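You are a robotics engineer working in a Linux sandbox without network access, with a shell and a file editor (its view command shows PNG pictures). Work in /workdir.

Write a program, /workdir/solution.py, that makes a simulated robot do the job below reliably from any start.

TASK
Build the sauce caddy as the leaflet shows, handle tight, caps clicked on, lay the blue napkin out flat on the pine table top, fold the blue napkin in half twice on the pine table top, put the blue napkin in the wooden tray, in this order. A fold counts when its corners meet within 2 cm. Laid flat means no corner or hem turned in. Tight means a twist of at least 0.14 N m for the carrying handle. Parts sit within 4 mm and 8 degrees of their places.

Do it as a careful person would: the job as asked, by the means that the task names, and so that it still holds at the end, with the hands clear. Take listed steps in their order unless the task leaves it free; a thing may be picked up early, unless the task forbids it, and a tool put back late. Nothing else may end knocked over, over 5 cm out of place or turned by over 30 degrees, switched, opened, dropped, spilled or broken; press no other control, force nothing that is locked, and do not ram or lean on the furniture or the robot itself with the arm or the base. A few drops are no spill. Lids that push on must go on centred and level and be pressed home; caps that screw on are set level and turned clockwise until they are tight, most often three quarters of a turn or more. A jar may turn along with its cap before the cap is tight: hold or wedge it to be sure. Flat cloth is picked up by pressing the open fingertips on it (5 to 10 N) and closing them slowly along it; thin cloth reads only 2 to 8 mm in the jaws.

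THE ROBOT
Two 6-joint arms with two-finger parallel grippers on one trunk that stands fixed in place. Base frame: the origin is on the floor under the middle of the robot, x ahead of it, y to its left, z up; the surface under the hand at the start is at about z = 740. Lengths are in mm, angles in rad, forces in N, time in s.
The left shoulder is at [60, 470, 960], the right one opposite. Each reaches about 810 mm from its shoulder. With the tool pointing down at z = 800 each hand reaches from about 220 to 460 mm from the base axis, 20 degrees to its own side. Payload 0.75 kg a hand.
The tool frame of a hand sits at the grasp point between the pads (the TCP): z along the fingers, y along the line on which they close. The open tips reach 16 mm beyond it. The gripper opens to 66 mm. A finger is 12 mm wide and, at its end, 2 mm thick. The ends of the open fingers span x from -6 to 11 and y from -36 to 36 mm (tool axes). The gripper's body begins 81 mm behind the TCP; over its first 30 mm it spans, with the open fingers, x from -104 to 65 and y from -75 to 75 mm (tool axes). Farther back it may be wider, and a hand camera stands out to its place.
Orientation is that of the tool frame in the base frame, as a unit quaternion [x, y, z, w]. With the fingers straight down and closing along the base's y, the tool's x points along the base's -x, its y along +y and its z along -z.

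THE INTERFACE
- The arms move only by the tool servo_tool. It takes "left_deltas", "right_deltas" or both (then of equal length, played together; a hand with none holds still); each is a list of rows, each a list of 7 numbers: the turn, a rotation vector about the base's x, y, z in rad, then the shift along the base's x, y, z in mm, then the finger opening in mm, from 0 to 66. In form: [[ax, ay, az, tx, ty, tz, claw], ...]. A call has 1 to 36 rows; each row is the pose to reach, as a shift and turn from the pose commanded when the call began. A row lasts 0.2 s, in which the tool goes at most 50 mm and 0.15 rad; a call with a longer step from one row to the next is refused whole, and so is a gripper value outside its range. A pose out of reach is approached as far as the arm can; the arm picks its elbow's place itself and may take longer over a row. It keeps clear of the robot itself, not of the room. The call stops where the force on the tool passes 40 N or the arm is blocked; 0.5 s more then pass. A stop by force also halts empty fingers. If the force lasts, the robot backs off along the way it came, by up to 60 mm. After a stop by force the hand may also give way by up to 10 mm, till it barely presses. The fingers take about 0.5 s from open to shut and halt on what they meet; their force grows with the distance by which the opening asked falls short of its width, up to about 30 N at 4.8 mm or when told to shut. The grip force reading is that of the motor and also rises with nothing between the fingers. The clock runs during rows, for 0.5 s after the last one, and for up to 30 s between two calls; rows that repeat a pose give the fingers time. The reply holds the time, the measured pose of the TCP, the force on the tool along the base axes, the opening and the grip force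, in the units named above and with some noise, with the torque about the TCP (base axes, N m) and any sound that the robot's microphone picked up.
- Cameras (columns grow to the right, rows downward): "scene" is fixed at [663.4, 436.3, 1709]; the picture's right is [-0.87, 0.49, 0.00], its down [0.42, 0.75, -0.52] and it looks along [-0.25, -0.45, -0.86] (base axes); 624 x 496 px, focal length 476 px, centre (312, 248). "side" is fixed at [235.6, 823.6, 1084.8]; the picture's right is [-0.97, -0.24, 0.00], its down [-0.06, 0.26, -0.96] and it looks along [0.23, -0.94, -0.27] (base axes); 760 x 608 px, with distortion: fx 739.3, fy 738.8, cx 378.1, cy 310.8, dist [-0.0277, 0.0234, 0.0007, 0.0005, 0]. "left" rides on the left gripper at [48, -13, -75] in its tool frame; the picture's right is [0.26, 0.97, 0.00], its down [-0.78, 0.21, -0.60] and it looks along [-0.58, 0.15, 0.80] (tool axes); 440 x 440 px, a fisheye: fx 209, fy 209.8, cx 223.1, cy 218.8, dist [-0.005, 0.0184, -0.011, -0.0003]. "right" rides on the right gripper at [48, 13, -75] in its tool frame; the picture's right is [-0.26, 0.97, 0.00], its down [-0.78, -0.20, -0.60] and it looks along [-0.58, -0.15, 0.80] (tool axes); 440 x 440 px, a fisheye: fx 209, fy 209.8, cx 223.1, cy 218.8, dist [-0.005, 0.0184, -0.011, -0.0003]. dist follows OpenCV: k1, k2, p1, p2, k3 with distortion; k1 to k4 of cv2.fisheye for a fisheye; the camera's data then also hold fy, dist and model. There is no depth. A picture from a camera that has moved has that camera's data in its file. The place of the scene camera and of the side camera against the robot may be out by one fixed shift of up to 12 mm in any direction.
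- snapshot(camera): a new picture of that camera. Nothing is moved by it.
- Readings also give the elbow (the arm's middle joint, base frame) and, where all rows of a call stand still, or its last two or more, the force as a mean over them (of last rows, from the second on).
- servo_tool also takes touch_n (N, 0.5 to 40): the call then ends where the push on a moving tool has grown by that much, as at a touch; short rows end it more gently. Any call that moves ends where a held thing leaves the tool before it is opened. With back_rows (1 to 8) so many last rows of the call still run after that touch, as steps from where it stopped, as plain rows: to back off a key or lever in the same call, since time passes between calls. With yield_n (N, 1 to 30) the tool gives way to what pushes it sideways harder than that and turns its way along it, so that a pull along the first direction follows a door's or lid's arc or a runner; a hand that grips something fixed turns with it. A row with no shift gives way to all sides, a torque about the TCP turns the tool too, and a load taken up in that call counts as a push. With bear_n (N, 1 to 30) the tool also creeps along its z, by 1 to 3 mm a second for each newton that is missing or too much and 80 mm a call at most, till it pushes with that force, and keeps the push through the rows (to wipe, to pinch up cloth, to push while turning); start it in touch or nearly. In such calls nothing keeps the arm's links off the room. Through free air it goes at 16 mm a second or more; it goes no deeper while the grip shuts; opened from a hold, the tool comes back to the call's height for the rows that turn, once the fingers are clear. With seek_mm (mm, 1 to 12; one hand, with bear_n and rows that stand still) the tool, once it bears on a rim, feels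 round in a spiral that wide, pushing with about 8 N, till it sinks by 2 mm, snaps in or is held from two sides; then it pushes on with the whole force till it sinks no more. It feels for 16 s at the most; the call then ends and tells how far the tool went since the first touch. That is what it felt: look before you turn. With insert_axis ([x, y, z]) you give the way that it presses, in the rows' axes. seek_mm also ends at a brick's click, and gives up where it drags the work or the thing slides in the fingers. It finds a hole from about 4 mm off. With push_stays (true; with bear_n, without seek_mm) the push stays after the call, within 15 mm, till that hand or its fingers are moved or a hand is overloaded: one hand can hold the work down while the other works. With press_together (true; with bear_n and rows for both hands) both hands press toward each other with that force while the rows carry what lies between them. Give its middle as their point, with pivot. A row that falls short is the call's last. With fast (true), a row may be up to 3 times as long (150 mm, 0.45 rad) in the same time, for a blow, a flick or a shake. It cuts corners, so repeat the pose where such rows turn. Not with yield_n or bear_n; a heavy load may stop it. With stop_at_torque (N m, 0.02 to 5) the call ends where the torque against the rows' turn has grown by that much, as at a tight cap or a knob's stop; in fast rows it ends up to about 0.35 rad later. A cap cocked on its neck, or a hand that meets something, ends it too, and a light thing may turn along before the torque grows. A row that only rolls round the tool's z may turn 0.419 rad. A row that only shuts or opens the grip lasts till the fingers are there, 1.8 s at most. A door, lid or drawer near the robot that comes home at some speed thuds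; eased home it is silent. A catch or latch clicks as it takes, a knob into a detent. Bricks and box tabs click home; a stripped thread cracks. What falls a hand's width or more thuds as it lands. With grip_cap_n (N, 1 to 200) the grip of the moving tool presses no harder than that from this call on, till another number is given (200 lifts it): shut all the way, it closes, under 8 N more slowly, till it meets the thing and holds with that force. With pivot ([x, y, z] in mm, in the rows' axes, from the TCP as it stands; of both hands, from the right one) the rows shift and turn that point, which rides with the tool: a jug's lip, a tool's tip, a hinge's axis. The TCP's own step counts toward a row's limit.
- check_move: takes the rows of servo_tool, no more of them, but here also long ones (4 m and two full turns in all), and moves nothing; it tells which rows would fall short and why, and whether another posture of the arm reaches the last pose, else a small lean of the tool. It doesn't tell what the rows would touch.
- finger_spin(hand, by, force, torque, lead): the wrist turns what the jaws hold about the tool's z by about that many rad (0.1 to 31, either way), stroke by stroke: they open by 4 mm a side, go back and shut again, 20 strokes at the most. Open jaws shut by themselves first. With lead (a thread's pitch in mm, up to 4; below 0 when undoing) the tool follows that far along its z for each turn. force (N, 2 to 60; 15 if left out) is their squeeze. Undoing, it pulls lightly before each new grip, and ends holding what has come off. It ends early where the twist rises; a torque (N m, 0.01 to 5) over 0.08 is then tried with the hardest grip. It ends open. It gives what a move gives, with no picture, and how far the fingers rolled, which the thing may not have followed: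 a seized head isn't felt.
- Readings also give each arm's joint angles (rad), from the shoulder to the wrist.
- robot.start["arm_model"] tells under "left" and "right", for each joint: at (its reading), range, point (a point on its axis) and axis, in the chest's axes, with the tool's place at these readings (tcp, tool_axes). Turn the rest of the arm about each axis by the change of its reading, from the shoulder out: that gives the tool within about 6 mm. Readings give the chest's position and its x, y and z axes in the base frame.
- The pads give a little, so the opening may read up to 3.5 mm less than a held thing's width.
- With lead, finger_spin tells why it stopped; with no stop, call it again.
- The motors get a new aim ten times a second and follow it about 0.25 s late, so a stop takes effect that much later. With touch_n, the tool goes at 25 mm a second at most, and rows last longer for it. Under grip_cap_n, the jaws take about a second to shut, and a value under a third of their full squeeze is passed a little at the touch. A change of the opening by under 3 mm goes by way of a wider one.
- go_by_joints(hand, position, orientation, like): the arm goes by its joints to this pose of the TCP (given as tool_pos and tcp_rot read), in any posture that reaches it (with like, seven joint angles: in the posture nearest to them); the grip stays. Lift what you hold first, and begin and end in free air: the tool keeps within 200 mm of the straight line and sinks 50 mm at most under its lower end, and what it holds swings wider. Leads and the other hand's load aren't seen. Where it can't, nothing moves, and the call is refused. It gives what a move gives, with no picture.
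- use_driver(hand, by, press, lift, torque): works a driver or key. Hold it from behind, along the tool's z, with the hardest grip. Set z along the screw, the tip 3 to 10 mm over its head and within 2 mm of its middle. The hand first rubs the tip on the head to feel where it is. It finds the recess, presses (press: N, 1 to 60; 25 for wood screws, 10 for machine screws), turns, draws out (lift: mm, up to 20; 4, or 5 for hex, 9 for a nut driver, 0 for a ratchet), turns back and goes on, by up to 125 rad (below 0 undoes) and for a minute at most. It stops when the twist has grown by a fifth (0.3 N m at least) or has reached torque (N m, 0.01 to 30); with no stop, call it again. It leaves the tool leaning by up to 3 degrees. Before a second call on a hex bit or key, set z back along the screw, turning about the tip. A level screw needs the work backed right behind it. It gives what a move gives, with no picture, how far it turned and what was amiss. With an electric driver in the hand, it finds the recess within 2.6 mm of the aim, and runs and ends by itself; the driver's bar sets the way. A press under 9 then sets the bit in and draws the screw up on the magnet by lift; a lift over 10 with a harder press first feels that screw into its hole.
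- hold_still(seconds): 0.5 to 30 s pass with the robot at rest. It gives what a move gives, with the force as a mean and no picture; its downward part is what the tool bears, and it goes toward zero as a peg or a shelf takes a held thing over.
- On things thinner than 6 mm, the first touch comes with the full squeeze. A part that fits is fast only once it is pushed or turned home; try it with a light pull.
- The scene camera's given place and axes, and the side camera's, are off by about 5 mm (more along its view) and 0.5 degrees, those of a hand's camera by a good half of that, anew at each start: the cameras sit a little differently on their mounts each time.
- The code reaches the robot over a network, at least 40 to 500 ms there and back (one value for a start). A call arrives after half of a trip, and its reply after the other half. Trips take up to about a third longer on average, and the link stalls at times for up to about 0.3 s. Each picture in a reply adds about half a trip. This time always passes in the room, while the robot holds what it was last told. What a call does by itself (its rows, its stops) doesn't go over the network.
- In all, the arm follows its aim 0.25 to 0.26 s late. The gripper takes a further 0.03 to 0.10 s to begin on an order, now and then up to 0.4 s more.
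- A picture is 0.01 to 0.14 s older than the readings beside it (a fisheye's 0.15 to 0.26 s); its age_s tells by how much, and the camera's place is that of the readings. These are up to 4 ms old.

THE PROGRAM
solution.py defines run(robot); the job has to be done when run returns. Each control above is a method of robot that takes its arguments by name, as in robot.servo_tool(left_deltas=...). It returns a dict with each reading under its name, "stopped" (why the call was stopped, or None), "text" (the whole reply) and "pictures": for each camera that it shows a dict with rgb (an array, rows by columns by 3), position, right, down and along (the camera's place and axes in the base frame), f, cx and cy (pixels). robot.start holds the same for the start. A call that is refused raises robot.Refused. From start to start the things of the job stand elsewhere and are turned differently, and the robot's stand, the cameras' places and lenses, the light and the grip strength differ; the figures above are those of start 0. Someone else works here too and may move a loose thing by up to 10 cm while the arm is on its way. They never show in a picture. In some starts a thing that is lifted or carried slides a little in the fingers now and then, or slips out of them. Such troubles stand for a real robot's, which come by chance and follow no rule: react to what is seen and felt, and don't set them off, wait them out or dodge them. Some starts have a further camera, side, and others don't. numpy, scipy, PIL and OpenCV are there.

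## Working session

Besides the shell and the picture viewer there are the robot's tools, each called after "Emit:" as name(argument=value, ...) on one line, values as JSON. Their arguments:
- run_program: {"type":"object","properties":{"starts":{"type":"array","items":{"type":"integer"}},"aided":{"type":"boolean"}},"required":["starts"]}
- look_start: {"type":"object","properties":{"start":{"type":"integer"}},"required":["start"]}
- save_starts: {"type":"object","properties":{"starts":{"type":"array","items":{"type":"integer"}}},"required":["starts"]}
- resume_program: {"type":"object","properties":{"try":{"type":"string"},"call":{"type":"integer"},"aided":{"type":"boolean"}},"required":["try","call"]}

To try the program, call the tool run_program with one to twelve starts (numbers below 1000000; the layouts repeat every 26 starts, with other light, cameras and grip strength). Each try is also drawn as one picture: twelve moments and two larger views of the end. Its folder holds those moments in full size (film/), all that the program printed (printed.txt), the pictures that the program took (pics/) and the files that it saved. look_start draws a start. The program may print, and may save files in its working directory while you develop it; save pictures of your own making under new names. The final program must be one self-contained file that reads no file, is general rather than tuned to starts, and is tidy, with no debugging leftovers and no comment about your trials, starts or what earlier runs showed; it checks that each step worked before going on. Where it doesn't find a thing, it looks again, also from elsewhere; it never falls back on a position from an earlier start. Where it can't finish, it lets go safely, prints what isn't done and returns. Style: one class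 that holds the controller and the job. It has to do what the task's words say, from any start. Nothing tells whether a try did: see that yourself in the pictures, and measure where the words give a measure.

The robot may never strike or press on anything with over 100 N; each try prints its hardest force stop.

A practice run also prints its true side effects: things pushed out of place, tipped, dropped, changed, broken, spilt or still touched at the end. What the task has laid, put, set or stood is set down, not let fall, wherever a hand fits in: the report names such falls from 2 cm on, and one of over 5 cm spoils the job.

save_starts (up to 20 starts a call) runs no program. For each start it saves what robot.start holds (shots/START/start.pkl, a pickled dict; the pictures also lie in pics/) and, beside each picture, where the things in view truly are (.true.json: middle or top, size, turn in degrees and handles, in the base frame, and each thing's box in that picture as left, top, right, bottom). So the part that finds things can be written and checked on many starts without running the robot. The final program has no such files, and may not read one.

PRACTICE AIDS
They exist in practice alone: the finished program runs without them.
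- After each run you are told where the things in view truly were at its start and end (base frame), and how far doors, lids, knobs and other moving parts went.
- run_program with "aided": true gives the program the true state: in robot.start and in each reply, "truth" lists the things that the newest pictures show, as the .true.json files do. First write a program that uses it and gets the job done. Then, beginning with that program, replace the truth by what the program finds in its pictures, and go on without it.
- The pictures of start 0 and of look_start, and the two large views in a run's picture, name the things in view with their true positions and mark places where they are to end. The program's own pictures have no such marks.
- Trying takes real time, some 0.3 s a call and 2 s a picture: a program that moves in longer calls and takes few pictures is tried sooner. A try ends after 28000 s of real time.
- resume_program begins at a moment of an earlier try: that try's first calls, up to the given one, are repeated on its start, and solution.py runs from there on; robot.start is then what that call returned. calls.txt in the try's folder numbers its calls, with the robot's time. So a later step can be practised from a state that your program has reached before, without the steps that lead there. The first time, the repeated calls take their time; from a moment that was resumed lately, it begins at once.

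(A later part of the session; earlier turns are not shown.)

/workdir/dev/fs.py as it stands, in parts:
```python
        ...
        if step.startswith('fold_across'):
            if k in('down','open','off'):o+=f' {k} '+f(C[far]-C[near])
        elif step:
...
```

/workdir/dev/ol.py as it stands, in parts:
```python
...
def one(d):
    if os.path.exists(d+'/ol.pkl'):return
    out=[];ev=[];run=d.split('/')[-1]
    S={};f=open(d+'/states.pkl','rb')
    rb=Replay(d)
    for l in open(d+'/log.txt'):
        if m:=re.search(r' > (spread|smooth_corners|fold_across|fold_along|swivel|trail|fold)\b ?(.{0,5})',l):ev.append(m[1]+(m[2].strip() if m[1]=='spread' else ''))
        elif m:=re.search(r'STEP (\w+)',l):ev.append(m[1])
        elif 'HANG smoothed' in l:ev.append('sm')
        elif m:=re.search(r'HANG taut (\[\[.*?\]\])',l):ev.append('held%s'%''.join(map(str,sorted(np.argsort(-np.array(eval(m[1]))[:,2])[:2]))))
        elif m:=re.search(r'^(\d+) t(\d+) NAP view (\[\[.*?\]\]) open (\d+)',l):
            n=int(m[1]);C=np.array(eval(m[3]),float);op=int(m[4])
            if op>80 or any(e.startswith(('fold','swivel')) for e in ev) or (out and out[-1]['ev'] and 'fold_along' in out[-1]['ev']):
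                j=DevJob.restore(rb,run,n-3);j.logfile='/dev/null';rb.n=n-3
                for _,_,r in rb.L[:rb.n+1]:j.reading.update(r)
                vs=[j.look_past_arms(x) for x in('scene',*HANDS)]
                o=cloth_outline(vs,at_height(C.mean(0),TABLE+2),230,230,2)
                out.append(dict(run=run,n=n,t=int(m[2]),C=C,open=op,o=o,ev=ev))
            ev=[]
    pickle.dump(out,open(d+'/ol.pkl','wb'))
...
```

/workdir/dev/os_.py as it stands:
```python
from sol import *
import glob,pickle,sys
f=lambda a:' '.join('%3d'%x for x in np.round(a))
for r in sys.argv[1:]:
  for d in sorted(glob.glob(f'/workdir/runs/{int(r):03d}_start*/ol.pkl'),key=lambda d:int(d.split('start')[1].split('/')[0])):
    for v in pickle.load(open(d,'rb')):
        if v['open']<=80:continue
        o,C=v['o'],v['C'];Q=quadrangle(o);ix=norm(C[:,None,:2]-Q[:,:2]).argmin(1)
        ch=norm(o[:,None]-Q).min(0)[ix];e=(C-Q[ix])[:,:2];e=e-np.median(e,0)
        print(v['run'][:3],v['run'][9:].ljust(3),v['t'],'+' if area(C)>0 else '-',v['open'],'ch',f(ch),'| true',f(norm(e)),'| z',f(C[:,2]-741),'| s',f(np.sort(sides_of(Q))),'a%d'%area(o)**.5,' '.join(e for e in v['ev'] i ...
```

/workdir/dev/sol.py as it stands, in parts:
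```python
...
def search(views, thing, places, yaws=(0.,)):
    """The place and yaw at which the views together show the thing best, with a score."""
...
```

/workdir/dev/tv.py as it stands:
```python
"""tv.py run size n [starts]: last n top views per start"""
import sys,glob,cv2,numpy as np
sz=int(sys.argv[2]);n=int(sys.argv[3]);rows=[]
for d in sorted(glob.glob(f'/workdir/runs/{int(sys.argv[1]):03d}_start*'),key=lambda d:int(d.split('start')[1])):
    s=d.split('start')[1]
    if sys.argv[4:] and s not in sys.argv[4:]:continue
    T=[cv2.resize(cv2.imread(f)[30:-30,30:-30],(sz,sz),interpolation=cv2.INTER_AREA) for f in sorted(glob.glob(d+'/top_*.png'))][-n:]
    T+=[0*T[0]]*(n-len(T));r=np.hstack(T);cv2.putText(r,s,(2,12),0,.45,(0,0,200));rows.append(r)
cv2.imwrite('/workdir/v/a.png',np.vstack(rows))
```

```bash
cd /workdir/dev; sed -i "s/if k in('down','open','off'):o+=/if k in('down','open','wiped','off'):o+=/" fs.py; python3 fs.py 89; python3 ol.py 89; sed -i "s/elif 'HANG smoothed' in l/elif 'OVER True' in l:ev.append('OVER')\n        elif 'HANG smoothed' in l/" ol.py; rm ../runs/089*/ol.pkl; python3 ol.py 89; python3 os_.py 89; grep -h NIP ../runs/089*/log.txt | sed 's/.*NIP//' | python3 -c "
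import sys,collections,numpy as np
c=collections.Counter((round(a,3),b,bool(h)) for l in sys.stdin for a,b,h in eval(l));print(sorted(c.items()))"; grep -h "HANG wiped" ../runs/089*/log.txt | sed 's/.*tips//; s/span.*//' | tr '\n' ' '
```

```text
== 8
  flat z[0,3,2,11] s[288,281,285,282]
  fold_across A @174 down [[40,-21,-2],[17,13,16]] open [[23,-7,18],[-2,7,2]] wiped [[11,4,-6],[-2,7,2]] off [[10,6,-4],[-2,7,2]] fl10
  fold_along A @229 swivelled [13,9] view [13,9] held [10,9]/255 up [9,9] down [9,8]/50 open [34,7] wiped [30,6] pressed [30,7] off [30,6]/35 view [30,6] fl28
  tray @280 held [32,8]/36 rim [33,8] mid [32,8] down [32,8]/32 laid [32,8]/32 tray [32,8]
== 34
  flat z[0,7,-1,2] s[283,282,289,285]
  fold_across B @163 down [[21,-5,20],[23,21,-4]] open [[4,-5,4],[21,5,22]] wiped [[2,-5,4],[-13,3,-2]] off [[2,-5,4],[-13,4,-1]] fl11
  fold_along B @199 swivelled [8,14] view [6,13] held [7,13]/259 up [8,14] down [8,12]/27 open [4,15] wiped [12,13] off [13,14]/25 view [13,14] fl21
  tray @247 held [10,13]/22 rim [8,14] mid [5,2] down [4,2]/20 laid [4,2]/20 tray [4,2]
== 86
  flat z[0,0,0,10] s[280,288,289,291]
  fold_across B @158 down [[24,-22,25],[27,16,21]] open [[9,-9,17],[31,16,25]] wiped [[4,-6,4],[12,-4,0]] off [[4,-6,4],[12,-4,0]] fl7
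  fold_along B @197 swivelled [7,12] view [7,12] held [32,12]/279 up [143,15] down [134,19]/166 open [147,17] wiped [41,16] off [41,16]/55 view [41,16] fl12
  tray @245 held [38,16]/51 rim [37,16] mid [32,20] down [34,21]/48 laid [34,21]/47 tray [34,21]
== 112
  flat z[5,11,5,0] s[290,284,276,285]
  fold_across A @196 down [[12,-23,17],[26,23,16]] open [[0,-6,10],[11,10,6]] wiped [[0,-5,10],[7,9,3]] off [[0,-4,7],[10,8,5]] fl8
  fold_along A @233 swivelled [8,13] view [8,14] held [31,15]/258 up [30,15] down [31,15]/50 open [30,10] wiped [34,8] pressed [33,4] off [34,6]/34 view [34,6] fl11
  tray @282 held [34,5]/34 rim [34,5] mid [27,7] down [28,7]/34 laid [28,7]/34 tray [28,7]
== 138
  flat z[0,0,0,0] s[289,286,289,289]
  fold_across B @166 down [[23,-12,7],[14,21,6]] open [[10,-8,11],[32,20,1]] wiped [[10,-8,11],[11,7,13]] off [[10,-8,11],[11,7,13]] fl11
  fold_along B @201 swivelled [18,17] view [16,17] held [19,18]/248 up [19,18] down [20,15]/43 open [35,14] wiped [25,14] off [25,14]/32 view [25,14] fl12
  tray @249 held [25,14]/32 rim [26,14] mid [28,10] down [34,12]/40 laid [32,12]/39 tray [32,12]
== 190
  flat z[0,10,1,0] s[277,287,289,277]
  fold_across B @215 down [[28,-13,9],[21,18,3]] open [[18,-21,4],[-1,18,20]] wiped [[7,-22,2],[-16,18,3]] off [[7,-22,2],[-16,18,3]] fl20
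  fold_along B @258 swivelled [22,30] view [21,31] held [13,34]/260 up [103,33] down [35,36]/72 open [34,36] wiped [25,36] off [25,36]/55 view [25,36] fl12
  tray @309 held [23,36]/54 rim [24,36] mid [21,34] down [18,34]/51 laid [21,35]/50 tray [21,35]
== 216
  flat z[0,1,0,0] s[289,294,290,288]
  fold_across A @168 down [[20,-16,9],[28,15,4]] open [[9,-14,12],[13,25,11]] wiped [[3,-11,12],[3,5,14]] off [[6,-13,11],[4,10,15]] fl11
  fold_along A @208 swivelled [18,18] view [17,19] held [21,19]/270 up [155,18] down [101,20]/126 open [121,15] wiped [98,15] pressed [103,14] off [105,14]/108 view [105,14] fl11
  tray @258 held [106,14]/109 rim [95,15] mid [93,11] down [103,14]/109 laid [104,14]/110 tray [104,14]
089 8   322 - 95 ch   0   5   2  11 | true  13   2   2   6 | z   0   3   6  14 | s 269 280 287 290 a281 sp(1.00 held23
089 8   364 - 95 ch   2   4   5  10 | true   9   3   4   7 | z   0   3   2  11 | s 274 280 282 291 a281 sm sm
089 34  311 - 95 ch  14  11   7   7 | true  12   6   5   4 | z   0  10   0   4 | s 275 283 286 292 a282 sp(1.00 held12
089 34  351 - 96 ch   4   6   4   6 | true   5   3   3   2 | z   0   7  -1   2 | s 277 280 290 294 a284 sm sm
089 60  334 + 97 ch   3  14   6   2 | true   5  16   2   4 | z   0  16   0   2 | s 279 288 288 288 a285 OVER sp(-1.0 held01
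089 60  410 + 97 ch   8  15   4  12 | true   6  23   4   9 | z  11  17   0   0 | s 279 284 292 294 a286 sp(1.00 held03
089 60  455 + 98 ch   6  16   4  10 | true   2  20   7   6 | z   8  15   0   0 | s 281 286 293 293 a287 sm sm
089 60  518 + 97 ch   5  14   6   8 | true   1  12   1   7 | z   8  16   9   0 | s 283 285 289 293 a286 sp(1.00 held23
089 60  560 + 97 ch   6  15   5   7 | true   1  14   1  11 | z   8  16   3   0 | s 283 286 286 293 a285 sm sm
089 86  338 - 98 ch   4   8   1  10 | true   4   2   5   3 | z   0   0   0  13 | s 283 286 286 288 a285 sp(-1.0 held03
089 86  382 - 96 ch   2   6   1   6 | true   5   5   5   3 | z   0   0   0  10 | s 280 280 283 293 a283 sm sm
089 112 405 + 99 ch   4   7   2   9 | true   1  11   1   8 | z   6  11   6   0 | s 286 288 288 293 a288 OVER sp(-1.0 held12
089 112 448 + 98 ch   3   7   2   4 | true   1   6   4   3 | z   5  11   5   0 | s 281 283 284 294 a285 sm sm
089 138 314 - 96 ch  13   4   2  17 | true  11   4   8  10 | z   0   0   0   0 | s 284 285 287 292 a285 sp(-1.0 held03
089 138 354 - 98 ch   8   2   4  10 | true   3   1   2   1 | z   0   0   0   0 | s 283 287 288 288 a285 sm sm
089 164 552 + 84 ch  18  25   0  22 | true   9  29  35  17 | z  13   7  12  11 | s 226 263 289 291 a264 sp(1.00 held23
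089 164 606 + 93 ch  13  17   0  17 | true   4  13   3  26 | z  16  15   0  12 | s 271 276 290 291 a279 sp(-1.0 held01
089 190 428 - 96 ch   2  11   6  13 | true   7  14   5  20 | z   0  10  10   0 | s 279 281 289 295 a285 sp(1.00 held12
089 190 469 - 98 ch   4   9   2  11 | true   7   9   5  17 | z   0  10   1   0 | s 280 285 289 293 a285 sm sm
089 216 329 - 99 ch   3   8   2  11 | true   3   5   3   9 | z   0   0   0   0 | s 287 289 290 292 a288 sp(-1.0 held03
089 216 376 - 98 ch   2   4   3   8 | true   5   8   4   4 | z   0   1   0   0 | s 282 289 289 290 a287 sm sm
089 242 439 - 95 ch  10  20   3   4 | true   8  21   2   2 | z   0   0   5   8 | s 274 284 286 287 a281 sp(1.00 held12
089 242 491 - 94 ch  11  14   2   3 | true   6  23   3   4 | z   0   0   2   8 | s 275 280 285 290 a281 sm sm
089 242 577 - 95 ch  12  13   2  18 | true   3  22   2  15 | z   0   0   2  17 | s 279 285 285 291 a283 
089 268 306 - 93 ch  24  14   5  19 | true  33   8  13  37 | z   0   4   4   0 | s 265 285 289 295 a279 sp(1.00 held12
089 268 346 - 93 ch  12  12   2  21 | true  13   5   7  43 | z   0   4   2   0 | s 270 277 290 294 a280 sm sm
089 268 409 + 85 ch   6   2   1  25 | true  18  11   9  42 | z   5   2   0  21 | s 240 260 288 290 a267 OVER sp(-1.0 held01
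089 268 560 - 92 ch  10   9   8  16 | true  23   3   1  19 | z   0   0   0   0 | s 253 288 290 291 a278 OVER sp(-1.0 held01
089 294 390 - 81 ch  17  23  13   6 | true  14  39  14  42 | z   3   0  13   0 | s 189 278 301 302 a260 sp(-1.0 held03
089 294 483 - 92 ch  21  19  11   9 | true  24  26   6  11 | z   4   0  13  14 | s 257 277 290 300 a276 sp(1.00 held01
089 294 528 - 92 ch   3  32  11   8 | true  23  46   2   2 | z -27   0  13  14 | s 255 264 288 304 a273 sm sm
089 294 596 - 91 ch   3  28  11  12 | true  19  44   4   4 | z -26   0  13  14 | s 258 267 285 299 a273 OVER
[((0.001, 30.0, False), 8), ((0.001, 30.0, True), 42), ((0.001, 33.0, False), 2), ((0.001, 33.0, True), 12), ((0.001, 37.0, False), 3), ((0.001, 37.0, True), 4), ((0.001, 40.0, True), 14), ((0.001, 44.0, True), 1), ((0.001, 47.0, True), 1), ((0.001, 50.0, True), 7), ((0.001, 51.0, False), 2), ((0.006, 30.0, False), 7), ((0.006, 30.0, True), 35), ((0.006, 37.0, False), 1), ((0.006, 37.0, True), 7), ((0.006, 40.0, False), 1), ((0.006, 40.0, True), 1), ((0.006, 44.0, False), 2), ((0.006, 44.0, True), 1)]
 [592. 129. 748.] [ 590. -168.  749.]   [278.  87. 751.] [ 282. -222.  750.]   [269.  59. 752.] [ 271. -104.  751.]   [246. 140. 751.] [ 269. -177.  750.]   [265.  65. 750.] [ 280. -113.  752.]   [268. 135. 748.] [ 266. -196.  751.]   [257.  68. 751.] [ 264. -100.  754.]   [254. 138. 750.] [ 291. -171.  747.]   [282.  68. 750.] [271. -87. 749.]   [591. 122. 748.] [ 591. -161.  749.]   [591. 123. 747.] [ 588. -160.  747.]   [226. 124. 749.] [ 255. -187.  748.]   [255.  71. 751.] [ 249. -103.  752.]   [591. 110. 751.] [ 587. -147.  748.]   [260. 126. 748.] [ 252. -178.  747.]   [271.  67. 748.] [268. -93. 749.]   [245. 147. 750.] [ 243. -174.  750.]   [249.  64. 749.] [ 261. -109.  751.]  
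```

```bash
cd /workdir/dev; python3 tv.py 89 150 9
```

```text
(no output)
```

View /workdir/v/a.png

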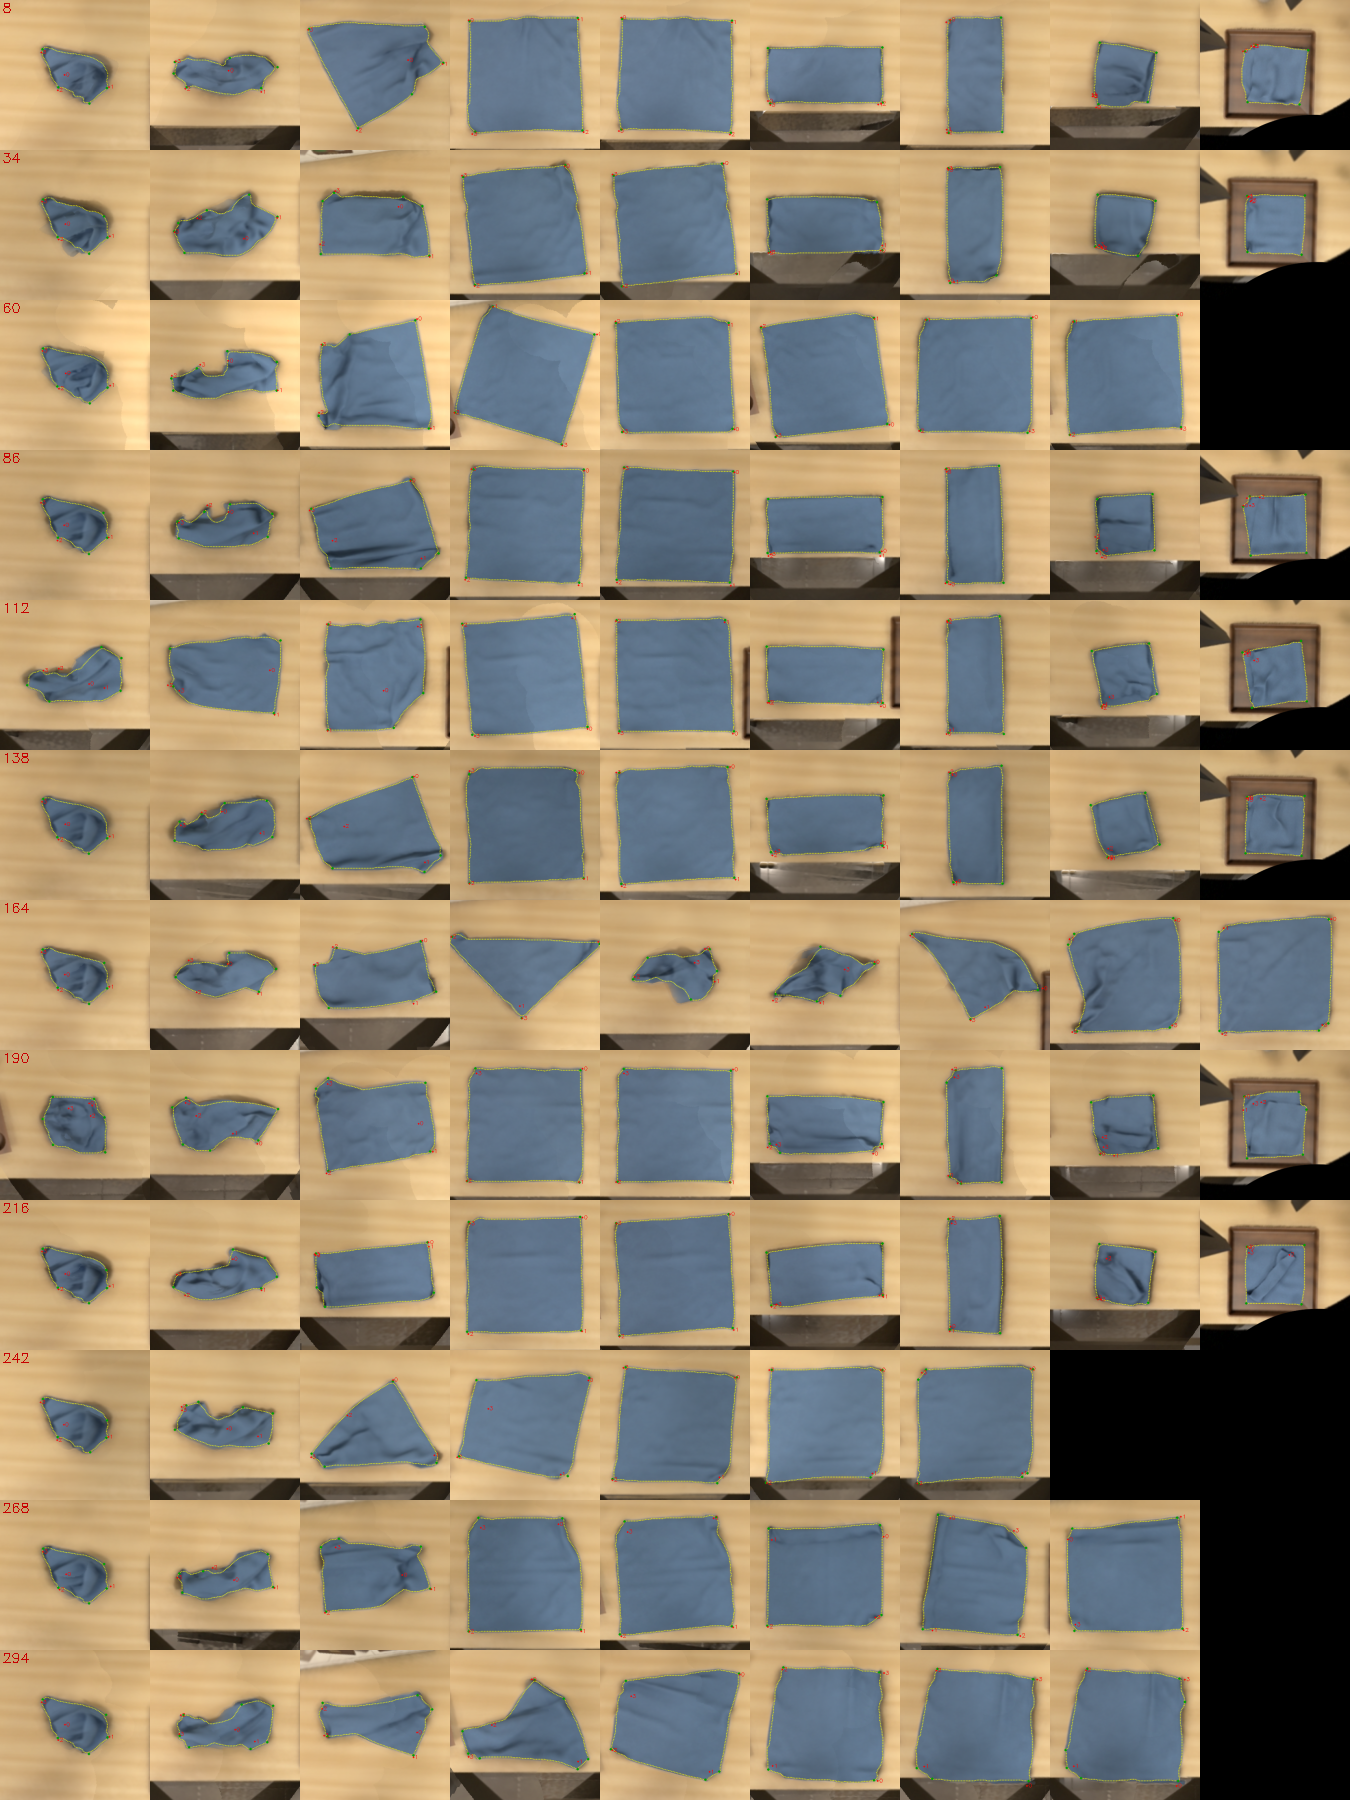

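```bash
cd /workdir/dev; cat > f2.py <<'E'
"""fold 2 details: corners as [still low, still top, moved (was top), moved (was low)]"""
import sys,glob,re,numpy as np
f=lambda a:' '.join('(%s)'%','.join('%d'%x for x in p) for p in np.round(np.atleast_2d(a)))
for r in sys.argv[1:]:
 for d in sorted(glob.glob(f'/workdir/runs/{int(r):03d}_start*'),key=lambda d:int(d.split('start')[1])):
    step='';order=None
    for l in open(d+'/log.txt'):
        if m:=re.search(r'STEP (\w+)',l):
            step=m[1]
            if step=='fold_across':low=set(np.argsort(C[:,0])[:2])
            if step=='fold_along':print('==',d[14:],l.split()[-1])
        elif m:=re.search(r'^(\d+) .*(?:HANG|NAP) (\w+) (\[\[.*?\]\])',l):
            C=np.array(eval(m[3]),float);t=re.search(r'tips \[(.*?)\] \[(.*?)\].* g (.*)',l)
            if step=='fold_along' and m[2]!='swivelled':
                if order is None:
                    ix=np.argsort(C[:,0]);order=sorted(ix[:2],key=lambda i:i not in low)+sorted(ix[2:],key=lambda i:i in low);O=C[order[0]]*(1,1,0)+(0,0,740)
                if m[2] in('view','held','up','down','open','off') and (m[2]!='view' or norm>100):print('  ',m[2].ljust(5),f(C[order]-O),t and '| '+f(np.array([t[1].split(),t[2].split()],float)-O)+' g'+t[3] or '')
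            norm=np.ptp(C[:,0])
        elif step=='fold_along' and (m:=re.search(r"(LANDED|SHUT) {'left': (\[.*?\])|(AIM left.*?)dip",l)):print('      ',m[3] or m[1]+m[2],end='\n' if m[1]=='SHUT' else '')
E
python3 f2.py 88 89
```

```text
== 088_start8 A
   view  (0,0,8) (13,-9,16) (263,-23,16) (290,-9,1) 
       AIM left [-4.4 -3.1  0. ] 5.2        LANDED[4.1, -3.0, 2.9, 0.025]       SHUT[-4.8, -15.9, 3.4, 0.058]
   held  (9,0,7) (22,-8,16) (257,-34,22) (260,-22,10) | (255,-32,6) (263,-107,6) g2.3 2.2
   up    (-1,0,7) (10,-9,15) (134,-28,124) (145,-26,112) | (137,-27,106) (136,-105,108) g2.3 2.2
   down  (-2,2,2) (-7,-8,13) (10,-20,31) (19,-24,21) | (15,-18,13) (17,-96,13) g2.3 2.2
   open  (-3,1,1) (-8,-8,12) (-1,-19,22) (29,-37,23) | (11,-13,8) (12,-103,5) g30.4 29.9
   off   (-3,1,1) (-9,-7,11) (-18,-13,2) (-7,-9,29) | (-4,2,106) (-4,-119,104) g30.4 29.9
== 088_start34 B
   view  (0,0,1) (11,-8,9) (280,-16,18) (296,-10,1) 
       AIM left [-0.4 -6.1  0. ] 4.6        LANDED[6.1, -6.0, 2.6, 0.019]       SHUT[-0.3, -14.9, 3.2, 0.053]
   held  (11,-1,1) (23,-10,9) (262,-28,27) (273,-38,0) | (271,-35,6) (278,-113,6) g2.2 2.3
   up    (3,1,1) (15,-9,9) (143,-1,119) (142,-30,102) | (143,-24,106) (144,-104,105) g2.2 2.3
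   down  (1,1,1) (11,-9,8) (31,8,29) (16,-13,8) | (19,-8,13) (14,-88,12) g2.3 2.3
   open  (2,0,1) (10,-9,8) (13,21,17) (22,-9,13) | (15,-2,6) (10,-95,6) g29.8 30.2
   off   (1,1,1) (8,-8,9) (5,21,2) (16,-2,20) | (4,15,103) (-7,-111,103) g29.7 30.2
== 088_start112 A
   view  (0,0,7) (16,-10,20) (276,0,9) (285,2,1) 
       AIM left [-4.  -1.6  0. ] 3.7        LANDED[3.7, -2.0, 2.4, 0.014]       SHUT[-5.2, -16.7, 2.9, 0.054]
   held  (12,-5,7) (26,-16,21) (256,-30,13) (257,-15,3) | (255,-28,7) (273,-102,5) g2.1 1.9
   up    (5,-5,7) (17,-16,20) (134,-27,116) (145,-18,104) | (135,-24,109) (144,-98,107) g2.0 1.9
   down  (-18,-4,9) (-1,-8,26) (20,-21,21) (36,-17,12) | (24,-16,14) (25,-96,14) g2.0 1.9
   open  (-17,-4,8) (-5,-4,16) (-6,-25,26) (36,-13,2) | (18,-8,5) (22,-107,4) g30.3 30.3
   off   (-18,-4,7) (-7,-6,16) (-15,-22,18) (22,-4,19) | (1,8,103) (9,-122,102) g30.6 30.3
== 088_start138 B
   view  (0,0,14) (35,-13,36) (266,-20,3) (284,9,1) 
       AIM left [2.1 4.2 0. ] -4.7        LANDED[2.2, -2.4, 3.4, 0.018]       SHUT[-2.7, -13.2, 3.6, 0.055]
   held  (10,-4,14) (46,-11,37) (265,-27,7) (284,6,1) | (262,-16,8) (288,-70,6) g1.8 1.4
   up    (-6,-2,14) (30,-8,37) (127,-29,104) (228,-63,11) | (132,-16,108) (140,-75,86) g1.8 1.2
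   down  (-9,4,0) (-2,19,1) (-1,-11,8) (100,-2,29) | (1,-3,14) (9,-68,13) g1.8 1.2
   open  (-7,4,0) (14,18,1) (-9,-11,12) (90,0,33) | (-6,3,8) (4,-75,5) g30.5 30.1
   off   (-10,2,5) (2,17,14) (-14,-17,12) (79,-7,31) | (-24,15,106) (-11,-91,102) g30.5 30.1
== 088_start216 A
   view  (0,0,1) (19,-18,24) (271,-14,16) (290,-4,1) 
       AIM left [-7.5 -7.4  0. ] 10.5        LANDED[2.1, -3.7, 2.1, 0.023]       SHUT[-7.6, -17.6, 2.7, 0.054]
   held  (10,-5,1) (29,-23,24) (257,-35,23) (257,-22,1) | (255,-33,7) (271,-102,5) g2.2 2.8
   up    (2,-6,1) (21,-23,24) (138,-25,125) (149,-20,103) | (138,-23,109) (145,-100,103) g2.1 2.8
   down  (-9,-7,3) (12,-18,20) (18,-20,31) (33,-18,11) | (21,-15,14) (28,-91,13) g2.1 2.4
   open  (-9,-8,2) (2,-12,16) (14,-21,28) (46,-22,9) | (15,-7,6) (23,-99,5) g29.8 30.4
   off   (-9,-7,2) (-9,-14,6) (2,-18,27) (10,-13,30) | (1,7,104) (9,-117,104) g29.8 30.4
== 089_start8 A
   view  (0,0,2) (8,1,5) (287,-8,5) (281,2,11) 
       AIM left [-1.1 -1.6  0. ] 1.9        LANDED[3.2, -2.2, 2.6, 0.012]       SHUT[-5.0, -13.5, 2.7, 0.054]
   held  (9,1,2) (17,2,5) (261,-27,30) (259,-22,22) | (263,-27,5) (269,-114,5) g2.0 2.1
   up    (9,2,2) (17,3,5) (138,-20,134) (140,-19,125) | (140,-27,109) (144,-115,104) g2.0 2.3
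   down  (9,3,1) (16,4,5) (29,-19,41) (31,-20,32) | (31,-24,15) (28,-111,13) g2.0 2.0
   open  (9,3,3) (16,3,5) (-11,-22,28) (17,-3,26) | (30,-22,13) (29,-110,12) g40.4 39.4
   off   (-5,-16,3) (1,-16,5) (-33,-25,3) (-4,-18,7) | (-4,15,90) (-7,-145,91) g40.3 39.4
== 089_start34 B
   view  (0,0,7) (3,13,5) (285,15,5) (289,17,1) 
       AIM left [-0.5 -3.7  0. ] 3.0        LANDED[5.5, -2.6, 2.1, 0.02]       SHUT[-0.8, -14.2, 2.4, 0.062]
   held  (9,2,7) (14,14,5) (264,-5,8) (268,-11,6) | (268,-9,5) (273,-96,9) g1.8 2.2
   up    (2,1,7) (6,14,5) (139,-2,106) (138,-10,105) | (138,-7,104) (148,-95,107) g2.0 2.1
   down  (1,3,5) (3,15,5) (23,0,16) (18,-6,14) | (21,-2,13) (16,-92,14) g2.1 2.1
   open  (0,1,7) (2,16,5) (13,2,20) (13,4,23) | (22,-2,12) (15,-93,11) g39.9 40.4
   off   (-15,-15,5) (-15,-1,2) (-9,-9,17) (-18,-17,21) | (-19,40,111) (-26,-132,111) g39.9 40.4
== 089_start86 B
   view  (0,0,1) (-3,-12,1) (283,-3,2) (289,0,1) 
       AIM left [1.4 4.9 0. ] -4.6        LANDED[3.9, -3.1, 2.1, 0.017]       SHUT[-2.3, -12.7, 2.4, 0.046]
   held  (9,-5,1) (7,-17,1) (265,-24,2) (285,-1,12) | (269,-24,5) (275,-116,7) g1.8 2.0
   up    (4,-6,1) (-3,-19,1) (139,-29,107) (237,-90,22) | (142,-28,109) (150,-119,110) g1.8 1.9
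   down  (1,-6,1) (-10,-21,1) (17,-34,11) (138,-88,34) | (21,-32,12) (27,-124,14) g1.8 1.9
   open  (1,-6,1) (-9,-20,1) (11,-24,18) (142,-91,25) | (21,-32,12) (28,-124,14) g40.1 39.7
   off   (-10,-18,1) (-20,-31,1) (-1,-35,17) (32,-14,6) | (-25,6,110) (-13,-165,110) g40.1 39.7
== 089_start112 A
   view  (0,0,5) (10,-9,9) (284,-2,8) (287,-1,1) 
       AIM left [-1.  -0.1  0. ] 0.8        LANDED[2.5, -1.3, 2.3, 0.024]       SHUT[-4.3, -11.6, 2.8, 0.055]
   held  (9,-6,5) (19,-16,9) (256,-14,30) (266,-27,4) | (266,-25,8) (279,-114,6) g2.2 2.0
   up    (4,-6,5) (15,-16,9) (143,-11,127) (141,-33,106) | (142,-29,109) (147,-116,106) g2.2 1.9
   down  (-5,-11,5) (6,-20,10) (34,-17,35) (23,-32,10) | (27,-28,13) (29,-123,14) g2.2 1.9
   open  (-6,-12,1) (0,-20,2) (12,-26,35) (29,-38,13) | (28,-26,10) (30,-124,12) g40.4 40.3
   off   (-6,-12,2) (-2,-16,2) (-11,-12,13) (17,-31,14) | (-4,7,93) (-2,-158,93) g40.2 40.3
== 089_start138 B
   view  (0,0,1) (7,-7,15) (278,3,12) (285,12,1) 
       AIM left [-5.7 -2.6  0. ] 5.7        LANDED[0.9, -3.4, 1.7, 0.022]       SHUT[-6.1, -16.6, 2.4, 0.062]
   held  (15,-9,1) (22,-17,15) (262,-17,21) (261,-17,2) | (259,-14,5) (276,-102,6) g2.1 2.2
   up    (7,-11,1) (15,-20,14) (144,-16,125) (143,-20,106) | (143,-14,109) (150,-105,106) g1.9 2.2
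   down  (-1,-15,1) (3,-9,14) (30,-19,30) (30,-19,10) | (32,-13,13) (41,-106,14) g1.9 2.2
   open  (0,-16,1) (3,-11,14) (12,-19,32) (47,-15,28) | (33,-14,12) (43,-106,11) g39.7 40.6
   off   (-2,-20,1) (1,-13,13) (-2,-12,19) (23,-12,20) | (-9,27,109) (6,-152,111) g39.7 40.6
== 089_start190 B
   view  (0,0,10) (19,24,13) (269,8,3) (289,14,1) 
       AIM left [-9.2 -8.1  0. ] 12.1        LANDED[7.4, -6.1, 1.9, 0.026]       SHUT[2.1, -18.8, 2.7, 0.052]
   held  (8,-1,10) (27,27,13) (258,-3,4) (268,5,1) | (263,-7,4) (273,-94,10) g2.1 1.9
   up    (6,-1,10) (24,27,13) (133,5,85) (207,-36,26) | (133,-1,85) (147,-91,110) g2.1 1.9
   down  (-6,-5,7) (1,30,11) (28,9,14) (61,21,10) | (25,5,13) (28,-88,12) g2.1 1.8
   open  (-6,-5,5) (0,30,10) (22,13,9) (55,22,11) | (26,4,12) (29,-88,11) g39.4 40.1
   off   (-7,-5,4) (-2,30,9) (15,22,7) (40,24,4) | (-20,43,110) (-12,-127,111) g39.4 40.1
== 089_start216 A
   view  (0,0,1) (12,-2,15) (274,-5,12) (286,0,1) 
       AIM left [-0.1 -3.3  0. ] 2.5        LANDED[6.3, -4.6, 2.3, 0.019]       SHUT[1.0, -15.5, 3.0, 0.047]
   held  (11,0,1) (24,1,15) (265,-26,14) (280,-20,1) | (263,-22,5) (267,-107,5) g1.7 2.3
   up    (11,0,1) (23,0,15) (138,-27,114) (227,-99,10) | (139,-23,104) (141,-111,105) g1.7 2.1
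   down  (9,2,1) (21,0,17) (29,-22,24) (129,-32,15) | (33,-16,14) (26,-103,14) g1.7 2.1
   open  (8,1,1) (13,2,15) (11,-13,22) (131,-30,14) | (34,-16,13) (25,-103,12) g40.1 39.8
   off   (-14,-21,1) (-9,-18,14) (-14,-28,13) (90,-43,22) | (3,21,90) (-11,-136,92) g39.9 39.8
   view  (-14,-21,1) (-9,-18,14) (-14,-28,13) (90,-43,22) 
```

```bash
cd /workdir/dev; cat > L <<'E'
#!/bin/bash
awk -v a=$3 -v b=${4:-9999} '$1>=a && $1<=b' ../runs/$(printf %03d $1)_start$2/log.txt | grep -v "measure tray\|area\|settle\|> pinch\|= pinch\|> hover\|= hover True\|> take \|> give_up\|> smooth" | sed "s/, /,/g; s/  */ /g; s/approached as far as the arm can//; s/(1 is at the shoulder)//" | cut -c1-${W:-190}
E
chmod +x L; ./L 89 294 250; echo; ./L 89 242 195; echo;  ./L 89 164 140 262 | grep -v "AIM\|LANDED"
```

```text
250 t535 AIM left [-14.4 9.2 0. ] -5.3 dip 0.03 30.0 12.0
251 t535 AIM right [ 2.1 -10.4 0. ] -9.3 dip 0.03 30.0 12.0
252 t536 < servo_tool {} ["left hand out of reach,: row 1 (row 1: the arm would meet the robot's body; short by 6.0 mm and 0.0 rad)"]
256 t542 LANDED {'left': [15.4,-8.6,38.8,0.036],'right': [0.2,-0.7,0.3,0.03]}
257 t550 SHUT {'left': [19.5,4.0,37.9,0.191],'right': [-1.2,17.0,0.4,0.206]}
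258 t551 NIP [(0.006,30.0,False),(0.006,30.0,True)]
260 t553 AIM left [0.8 1. 0. ] 1.2 dip 0.05 37.0 12.0
261 t554 < servo_tool {} ["left hand out of reach,: row 1 (row 1: the arm would meet the robot's body; short by 20.0 mm and 0.017 rad)"]
262 t555 < servo_tool {'bear_n': 8} ["left hand out of reach,: row 1 (row 1: the arm would meet the robot's body; short by 0.0 mm and 0.0 rad)"]
263 t556 < servo_tool {'bear_n': 8} ["left hand out of reach,: row 1 (row 1: the arm would meet the robot's body; short by 0.0 mm and 0.0 rad)"]
264 t557 < servo_tool {'bear_n': 8} ["left hand out of reach,: row 1 (row 1: the arm would meet the robot's body; short by 0.0 mm and 0.0 rad)"]
264 t557 LANDED {'left': [14.3,4.3,40.2,0.05]}
265 t558 < servo_tool {'bear_n': 8} ["left hand out of reach,: row 1 (row 1: the arm would meet the robot's body; short by 2.0 mm and 0.0 rad)"]
266 t559 < servo_tool {'bear_n': 8} ["left hand out of reach,: row 1 (row 1: the arm would meet the robot's body; short by 2.0 mm and 0.0 rad)"]
267 t559 < servo_tool {'bear_n': 8} ["left hand out of reach,: row 1 (row 1: the arm would meet the robot's body; short by 2.0 mm and 0.0 rad)"]
268 t560 < servo_tool {'bear_n': 8} ["left hand out of reach,: row 1 (row 1: the arm would meet the robot's body; short by 2.0 mm and 0.0 rad)"]
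268 t560 SHUT {'left': [14.3,4.4,40.3,0.05]}
269 t562 NIP [(0.001,37.0,False)]
270 t563 < servo_tool {} STOP ["stopped in row 3 (left hand): the arm was blocked (arm near the robot's body)"]
271 t563 AIM left [-1.3 -0.9 0. ] -1.6 dip 0.01 44.0 12.0
272 t564 < servo_tool {} ["left hand out of reach,: row 3 (row 3: the arm would meet the robot's body; short by 14.0 mm and 0.0 rad)"]
273 t565 < servo_tool {'bear_n': 8} ["left hand out of reach,: row 1 (row 1: the arm would meet the robot's body; short by 0.0 mm and 0.0 rad)"]
274 t566 < servo_tool {'bear_n': 8} ["left hand out of reach,: row 1 (row 1: the arm would meet the robot's body; short by 0.0 mm and 0.0 rad)"]
275 t567 < servo_tool {'bear_n': 8} ["left hand out of reach,: row 1 (row 1: the arm would meet the robot's body; short by 0.0 mm and 0.0 rad)"]
275 t567 LANDED {'left': [4.1,-6.6,52.6,0.013]}
276 t568 < servo_tool {'bear_n': 8} ["left hand out of reach,: row 1 (row 1: the arm would meet the robot's body; short by 2.0 mm and 0.017 rad)"]
277 t569 < servo_tool {'bear_n': 8} ["left hand out of reach,: row 1 (row 1: the arm would meet the robot's body; short by 2.0 mm and 0.017 rad)"]
278 t570 < servo_tool {'bear_n': 8} ["left hand out of reach,: row 1 (row 1: the arm would meet the robot's body; short by 2.0 mm and 0.017 rad)"]
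279 t570 < servo_tool {'bear_n': 8} ["left hand out of reach,: row 1 (row 1: the arm would meet the robot's body; short by 2.0 mm and 0.017 rad)"]
279 t570 SHUT {'left': [3.7,-6.3,51.5,0.012]}
280 t572 NIP [(0.006,44.0,False)]
281 t573 < servo_tool {} STOP ["left hand out of reach,: row 3 (row 3: the arm would meet the robot's body; short by 4.0 mm and 0.0 rad)","stopped in row 3 (left hand): the arm was blocked (
282 t573 AIM left [ 0.1 -0.2 0. ] -0.1 dip 0.04 51.0 12.0
283 t574 < servo_tool {} ["left hand out of reach,: row 3 (row 3: the arm would meet the robot's body; short by 14.0 mm and 0.0 rad)"]
284 t575 < servo_tool {'bear_n': 8} ["left hand out of reach,: row 1 (row 1: the arm would meet the robot's body; short by 0.0 mm and 0.0 rad)"]
285 t576 < servo_tool {'bear_n': 8} ["left hand out of reach,: row 1 (row 1: the arm would meet the robot's body; short by 0.0 mm and 0.035 rad)"]
286 t577 < servo_tool {'bear_n': 8} ["left hand out of reach,: row 1 (row 1: the arm would meet the robot's body; short by 0.0 mm and 0.035 rad)"]
286 t577 LANDED {'left': [1.2,-9.2,55.2,0.01]}
287 t578 < servo_tool {'bear_n': 8} ["left hand out of reach,: row 1 (row 1: the arm would meet the robot's body; short by 2.0 mm and 0.0 rad)"]
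288 t579 < servo_tool {'bear_n': 8} ["left hand out of reach,: row 1 (row 1: the arm would meet the robot's body; short by 1.0 mm and 0.0 rad)"]
289 t580 < servo_tool {'bear_n': 8} ["left hand out of reach,: row 1 (row 1: the arm would meet the robot's body; short by 2.0 mm and 0.0 rad)"]
290 t581 < servo_tool {'bear_n': 8} ["left hand out of reach,: row 1 (row 1: the arm would meet the robot's body; short by 2.0 mm and 0.0 rad)"]
290 t581 SHUT {'left': [2.9,-8.9,53.1,0.007]}
291 t582 NIP [(0.001,51.0,False)]
292 t583 < servo_tool {} STOP ["stopped in row 3 (left hand): the arm was blocked (arm near the robot's body)"]
292 t583 = take False gaps 57.7 1.6
300 t596 NAP view [[221,-149,715],[271,112,741],[515,81,754],[491,-170,755]] open 91 755.0 []
300 t596 Traceback (most recent call last):
300 t596 END real 1111 cpu 31

196 t491 NAP view [[514,-158,741],[251,-137,741],[227,131,743],[514,125,749]] open 94 749.0 []
196 t491 FLAW 14.189269598263254 [285. 280. 290. 275.] [12. 3. 3. 14.]
196 t491 PAIR 2.44 [[514.0,119.0],[228.0,134.0]] 7.845100343618542
196 t491 OVER False
199 t500 AIM left [4.3 4. 0. ] -5.8 dip 0.03 30.0 12.0
200 t500 AIM right [-0.3 -5.8 0. ] 4.2 dip 0.03 30.0 12.0
202 t505 < servo_tool {} ["right hand out of reach,: row 2 (row 2: the arm would meet the robot's body; short by 14.0 mm and 0.017 rad)"]
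205 t510 LANDED {'left': [1.9,-0.1,-0.5,0.031],'right': [-0.3,5.7,18.9,0.03]}
206 t518 SHUT {'left': [-3.2,-13.7,-0.4,0.205],'right': [3.1,-7.1,18.1,0.178]}
207 t520 NIP [(0.006,30.0,True),(0.006,30.0,False)]
209 t522 AIM right [ 1.2 -0.1 0. ] 0.9 dip 0.05 37.0 12.0
210 t524 < servo_tool {} ["right hand out of reach,: row 2 (row 2: the arm would meet the robot's body; short by 7.0 mm and 0.0 rad)"]
211 t525 < servo_tool {'bear_n': 8} ["right hand out of reach,: row 1 (row 1: the arm would meet the robot's body; short by 0.0 mm and 0.0 rad)"]
212 t526 < servo_tool {'bear_n': 8} ["right hand out of reach,: row 1 (row 1: the arm would meet the robot's body; short by 0.0 mm and 0.0 rad)"]
213 t528 < servo_tool {'bear_n': 8} ["right hand out of reach,: row 1 (row 1: the arm would meet the robot's body; short by 0.0 mm and 0.0 rad)"]
213 t528 LANDED {'right': [-0.2,-0.5,23.6,0.05]}
214 t529 < servo_tool {'bear_n': 8} ["right hand out of reach,: row 1 (row 1: the arm would meet the robot's body; short by 2.0 mm and 0.0 rad)"]
215 t530 < servo_tool {'bear_n': 8} ["right hand out of reach,: row 1 (row 1: the arm would meet the robot's body; short by 2.0 mm and 0.0 rad)"]
216 t531 < servo_tool {'bear_n': 8} ["right hand out of reach,: row 1 (row 1: the arm would meet the robot's body; short by 2.0 mm and 0.0 rad)"]
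217 t532 < servo_tool {'bear_n': 8} ["right hand out of reach,: row 1 (row 1: the arm would meet the robot's body; short by 2.0 mm and 0.0 rad)"]
217 t532 SHUT {'right': [0.1,-1.0,22.5,0.051]}
218 t534 NIP [(0.001,37.0,False)]
220 t536 AIM right [ 0.9 -0.3 0. ] 0.9 dip 0.01 44.0 12.0
221 t538 < servo_tool {} ["right hand out of reach,: row 2 (row 2: the arm would meet the robot's body; short by 18.0 mm and 0.0 rad)"]
222 t539 < servo_tool {'bear_n': 8} ["right hand out of reach,: row 1 (row 1: the arm would meet the robot's body; short by 0.0 mm and 0.0 rad)"]
223 t540 < servo_tool {'bear_n': 8} ["right hand out of reach,: row 1 (row 1: the arm would meet the robot's body; short by 0.0 mm and 0.0 rad)"]
224 t541 < servo_tool {'bear_n': 8} ["right hand out of reach,: row 1 (row 1: the arm would meet the robot's body; short by 0.0 mm and 0.0 rad)"]
224 t541 LANDED {'right': [0.4,-0.1,33.5,0.006]}
225 t543 < servo_tool {'bear_n': 8} ["right hand out of reach,: row 3 (row 3: the arm would meet the robot's body; short by 1.0 mm and 0.017 rad)"]
226 t544 < servo_tool {'bear_n': 8} ["right hand out of reach,: row 1 (row 1: the arm would meet the robot's body; short by 1.0 mm and 0.017 rad)"]
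227 t545 < servo_tool {'bear_n': 8} ["right hand out of reach,: row 1 (row 1: the arm would meet the robot's body; short by 1.0 mm and 0.017 rad)"]
228 t546 < servo_tool {'bear_n': 8} ["right hand out of reach,: row 1 (row 1: the arm would meet the robot's body; short by 2.0 mm and 0.017 rad)"]
228 t546 SHUT {'right': [2.7,-7.8,20.7,0.068]}
229 t548 NIP [(0.006,44.0,False)]
231 t550 AIM right [-0.2 0.1 0. ] -0.2 dip 0.04 51.0 12.0
232 t552 < servo_tool {} ["right hand out of reach,: row 1 (row 1: the arm would meet the robot's body; short by 5.0 mm and 0.0 rad)"]
233 t553 < servo_tool {'bear_n': 8} ["right hand out of reach,: row 1 (row 1: the arm would meet the robot's body; short by 0.0 mm and 0.0 rad)"]
234 t554 < servo_tool {'bear_n': 8} ["right hand out of reach,: row 1 (row 1: the arm would meet the robot's body; short by 0.0 mm and 0.0 rad)"]
235 t555 < servo_tool {'bear_n': 8} ["right hand out of reach,: row 1 (row 1: the arm would meet the robot's body; short by 0.0 mm and 0.0 rad)"]
235 t555 LANDED {'right': [-1.1,1.1,38.1,0.038]}
236 t556 < servo_tool {'bear_n': 8} ["right hand out of reach,: row 1 (row 1: the arm would meet the robot's body; short by 2.0 mm and 0.0 rad)"]
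237 t557 < servo_tool {'bear_n': 8} ["right hand out of reach,: row 1 (row 1: the arm would meet the robot's body; short by 2.0 mm and 0.0 rad)"]
238 t558 < servo_tool {'bear_n': 8} ["right hand out of reach,: row 1 (row 1: the arm would meet the robot's body; short by 2.0 mm and 0.0 rad)"]
239 t560 < servo_tool {'bear_n': 8} ["right hand out of reach,: row 1 (row 1: the arm would meet the robot's body; short by 2.0 mm and 0.0 rad)"]
239 t560 SHUT {'right': [-1.2,0.9,37.3,0.038]}
240 t561 NIP [(0.001,51.0,False)]
241 t563 = take False gaps 1.9 57.8
249 t577 NAP view [[519,-155,741],[254,-134,741],[228,132,743],[509,121,758]] open 95 758.0 []
249 t577 Traceback (most recent call last):
249 t577 END real 1057 cpu 30

142 t286 SHUT {'right': [-10.3,6.7,1.0,0.233]}
143 t287 NIP [(0.006,37.0,True)]
143 t287 = take True gaps 1.6 1.7
143 t287 > spread (-1.00)
150 t306 HANG taut [[423,-210,1061],[428,-14,897],[422,155,1084],[383,-15,893]] [('31',45)] tips [ 420. 162. 1085.] [ 423. -199. 1065.] span 361.6 Fy -2.8 2.1 g 1.6 1.7
152 t315 = spread True gaps 1.6 1.7
158 t324 NAP view [[553,-214,741],[390,-15,747],[566,159,743],[359,-21,741]] open 49 756.0 [('31',32)]
158 t324 FLAW 128.6953220304719 [406. 194. 89. 256.] [16. 13. 4. 5.] 0.44182878344043935
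158 t324 > take_by_tip (arr)
167 t342 SHUT {'left': [2.6,-8.3,0.5,0.047]}
168 t343 NIP [(0.001,30.0,True)]
168 t343 = take True gaps 1.7 65.8
168 t343 > trail (left)
172 t357 = trail True gaps 1.6 65.8
178 t367 NAP view [[458,-105,741],[375,-130,749],[387,73,744],[423,-79,741]] open 21 794.0 [('30',44)]
178 t367 FLAW 200.0967132407113 [181. 47. 193. 124.] [23. 4. 0. 10.] 0.17209019442397952
178 t367 PAIR 0.19 [[457.0,-117.0],[381.0,78.0]] 1.2846594294362839
178 t367 > take_by_tip (arr)
187 t388 SHUT {'left': [9.5,-11.0,-1.3,0.048]}
188 t389 NIP [(0.001,30.0,True)]
188 t389 = take True gaps 1.8 65.8
188 t389 > trail (left)
192 t405 = trail True gaps 1.8 65.8
198 t414 NAP view [[454,-172,753],[350,-34,746],[356,86,770],[435,-96,742]] open 26 798.0 []
198 t414 FLAW 193.97907609902222 [143. 178. 132. 161.] [10. 2. 10. 10.] 0.1952012680703605
198 t414 PAIR 0.39 [[493.0,-35.0],[373.0,79.0]] 3.111690278927779
198 t414 OVER False
211 t435 SHUT {'right': [-8.4,-1.2,2.3,0.041],'left': [5.4,-13.8,-1.0,0.043]}
212 t436 NIP [(0.001,30.0,True),(0.001,30.0,True)]
212 t436 = take True gaps 1.7 1.8
212 t436 > spread (-1.00)
218 t453 HANG taut [[453,-223,973],[437,-92,925],[405,114,1092],[398,-67,910]] [('31',49)] tips [ 416. 102. 1083.] [ 418. -131. 1081.] span 233.1 Fy -5.2 5.8 g 1.7 1.8
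220 t462 = spread True gaps 1.6 1.8
226 t476 NAP view [[456,-244,754],[408,-98,741],[590,92,747],[375,-61,744]] open 44 776.0 [('31',50)]
226 t476 FLAW 146.32715097111029 [143. 205. 255. 215.] [30. 4. 1. 1.] 0.3752196518869167
226 t476 PAIR 1.57 [[594.0,87.0],[377.0,-61.0]] 3.026091647270674
226 t476 OVER False
237 t498 SHUT {'left': [7.9,-13.7,2.9,0.047],'right': [10.3,0.8,0.6,0.039]}
238 t500 NIP [(0.001,30.0,False),(0.001,30.0,False)]
251 t516 < servo_tool {'bear_n': 8} STOP ['stopped in row 7 (left hand): the force on the tool passed its limit at 40 N (the readings are from after the stop)']
252 t518 SHUT {'left': [14.7,-21.7,3.4,0.2],'right': [23.1,6.4,1.4,0.211]}
253 t519 NIP [(0.006,37.0,True),(0.006,37.0,True)]
253 t519 = take True gaps 2.1 1.4
253 t519 > spread (1.00)
257 t529 HANG taut [[434,-155,813],[366,100,832],[417,103,1081],[402,-137,1071]] [] tips [ 413. 98. 1077.] [ 416. -128. 1075.] span 226.4 Fy -5.6 4.8 g 2.1 1.4
259 t540 = spread True gaps 1.7 1.4
```

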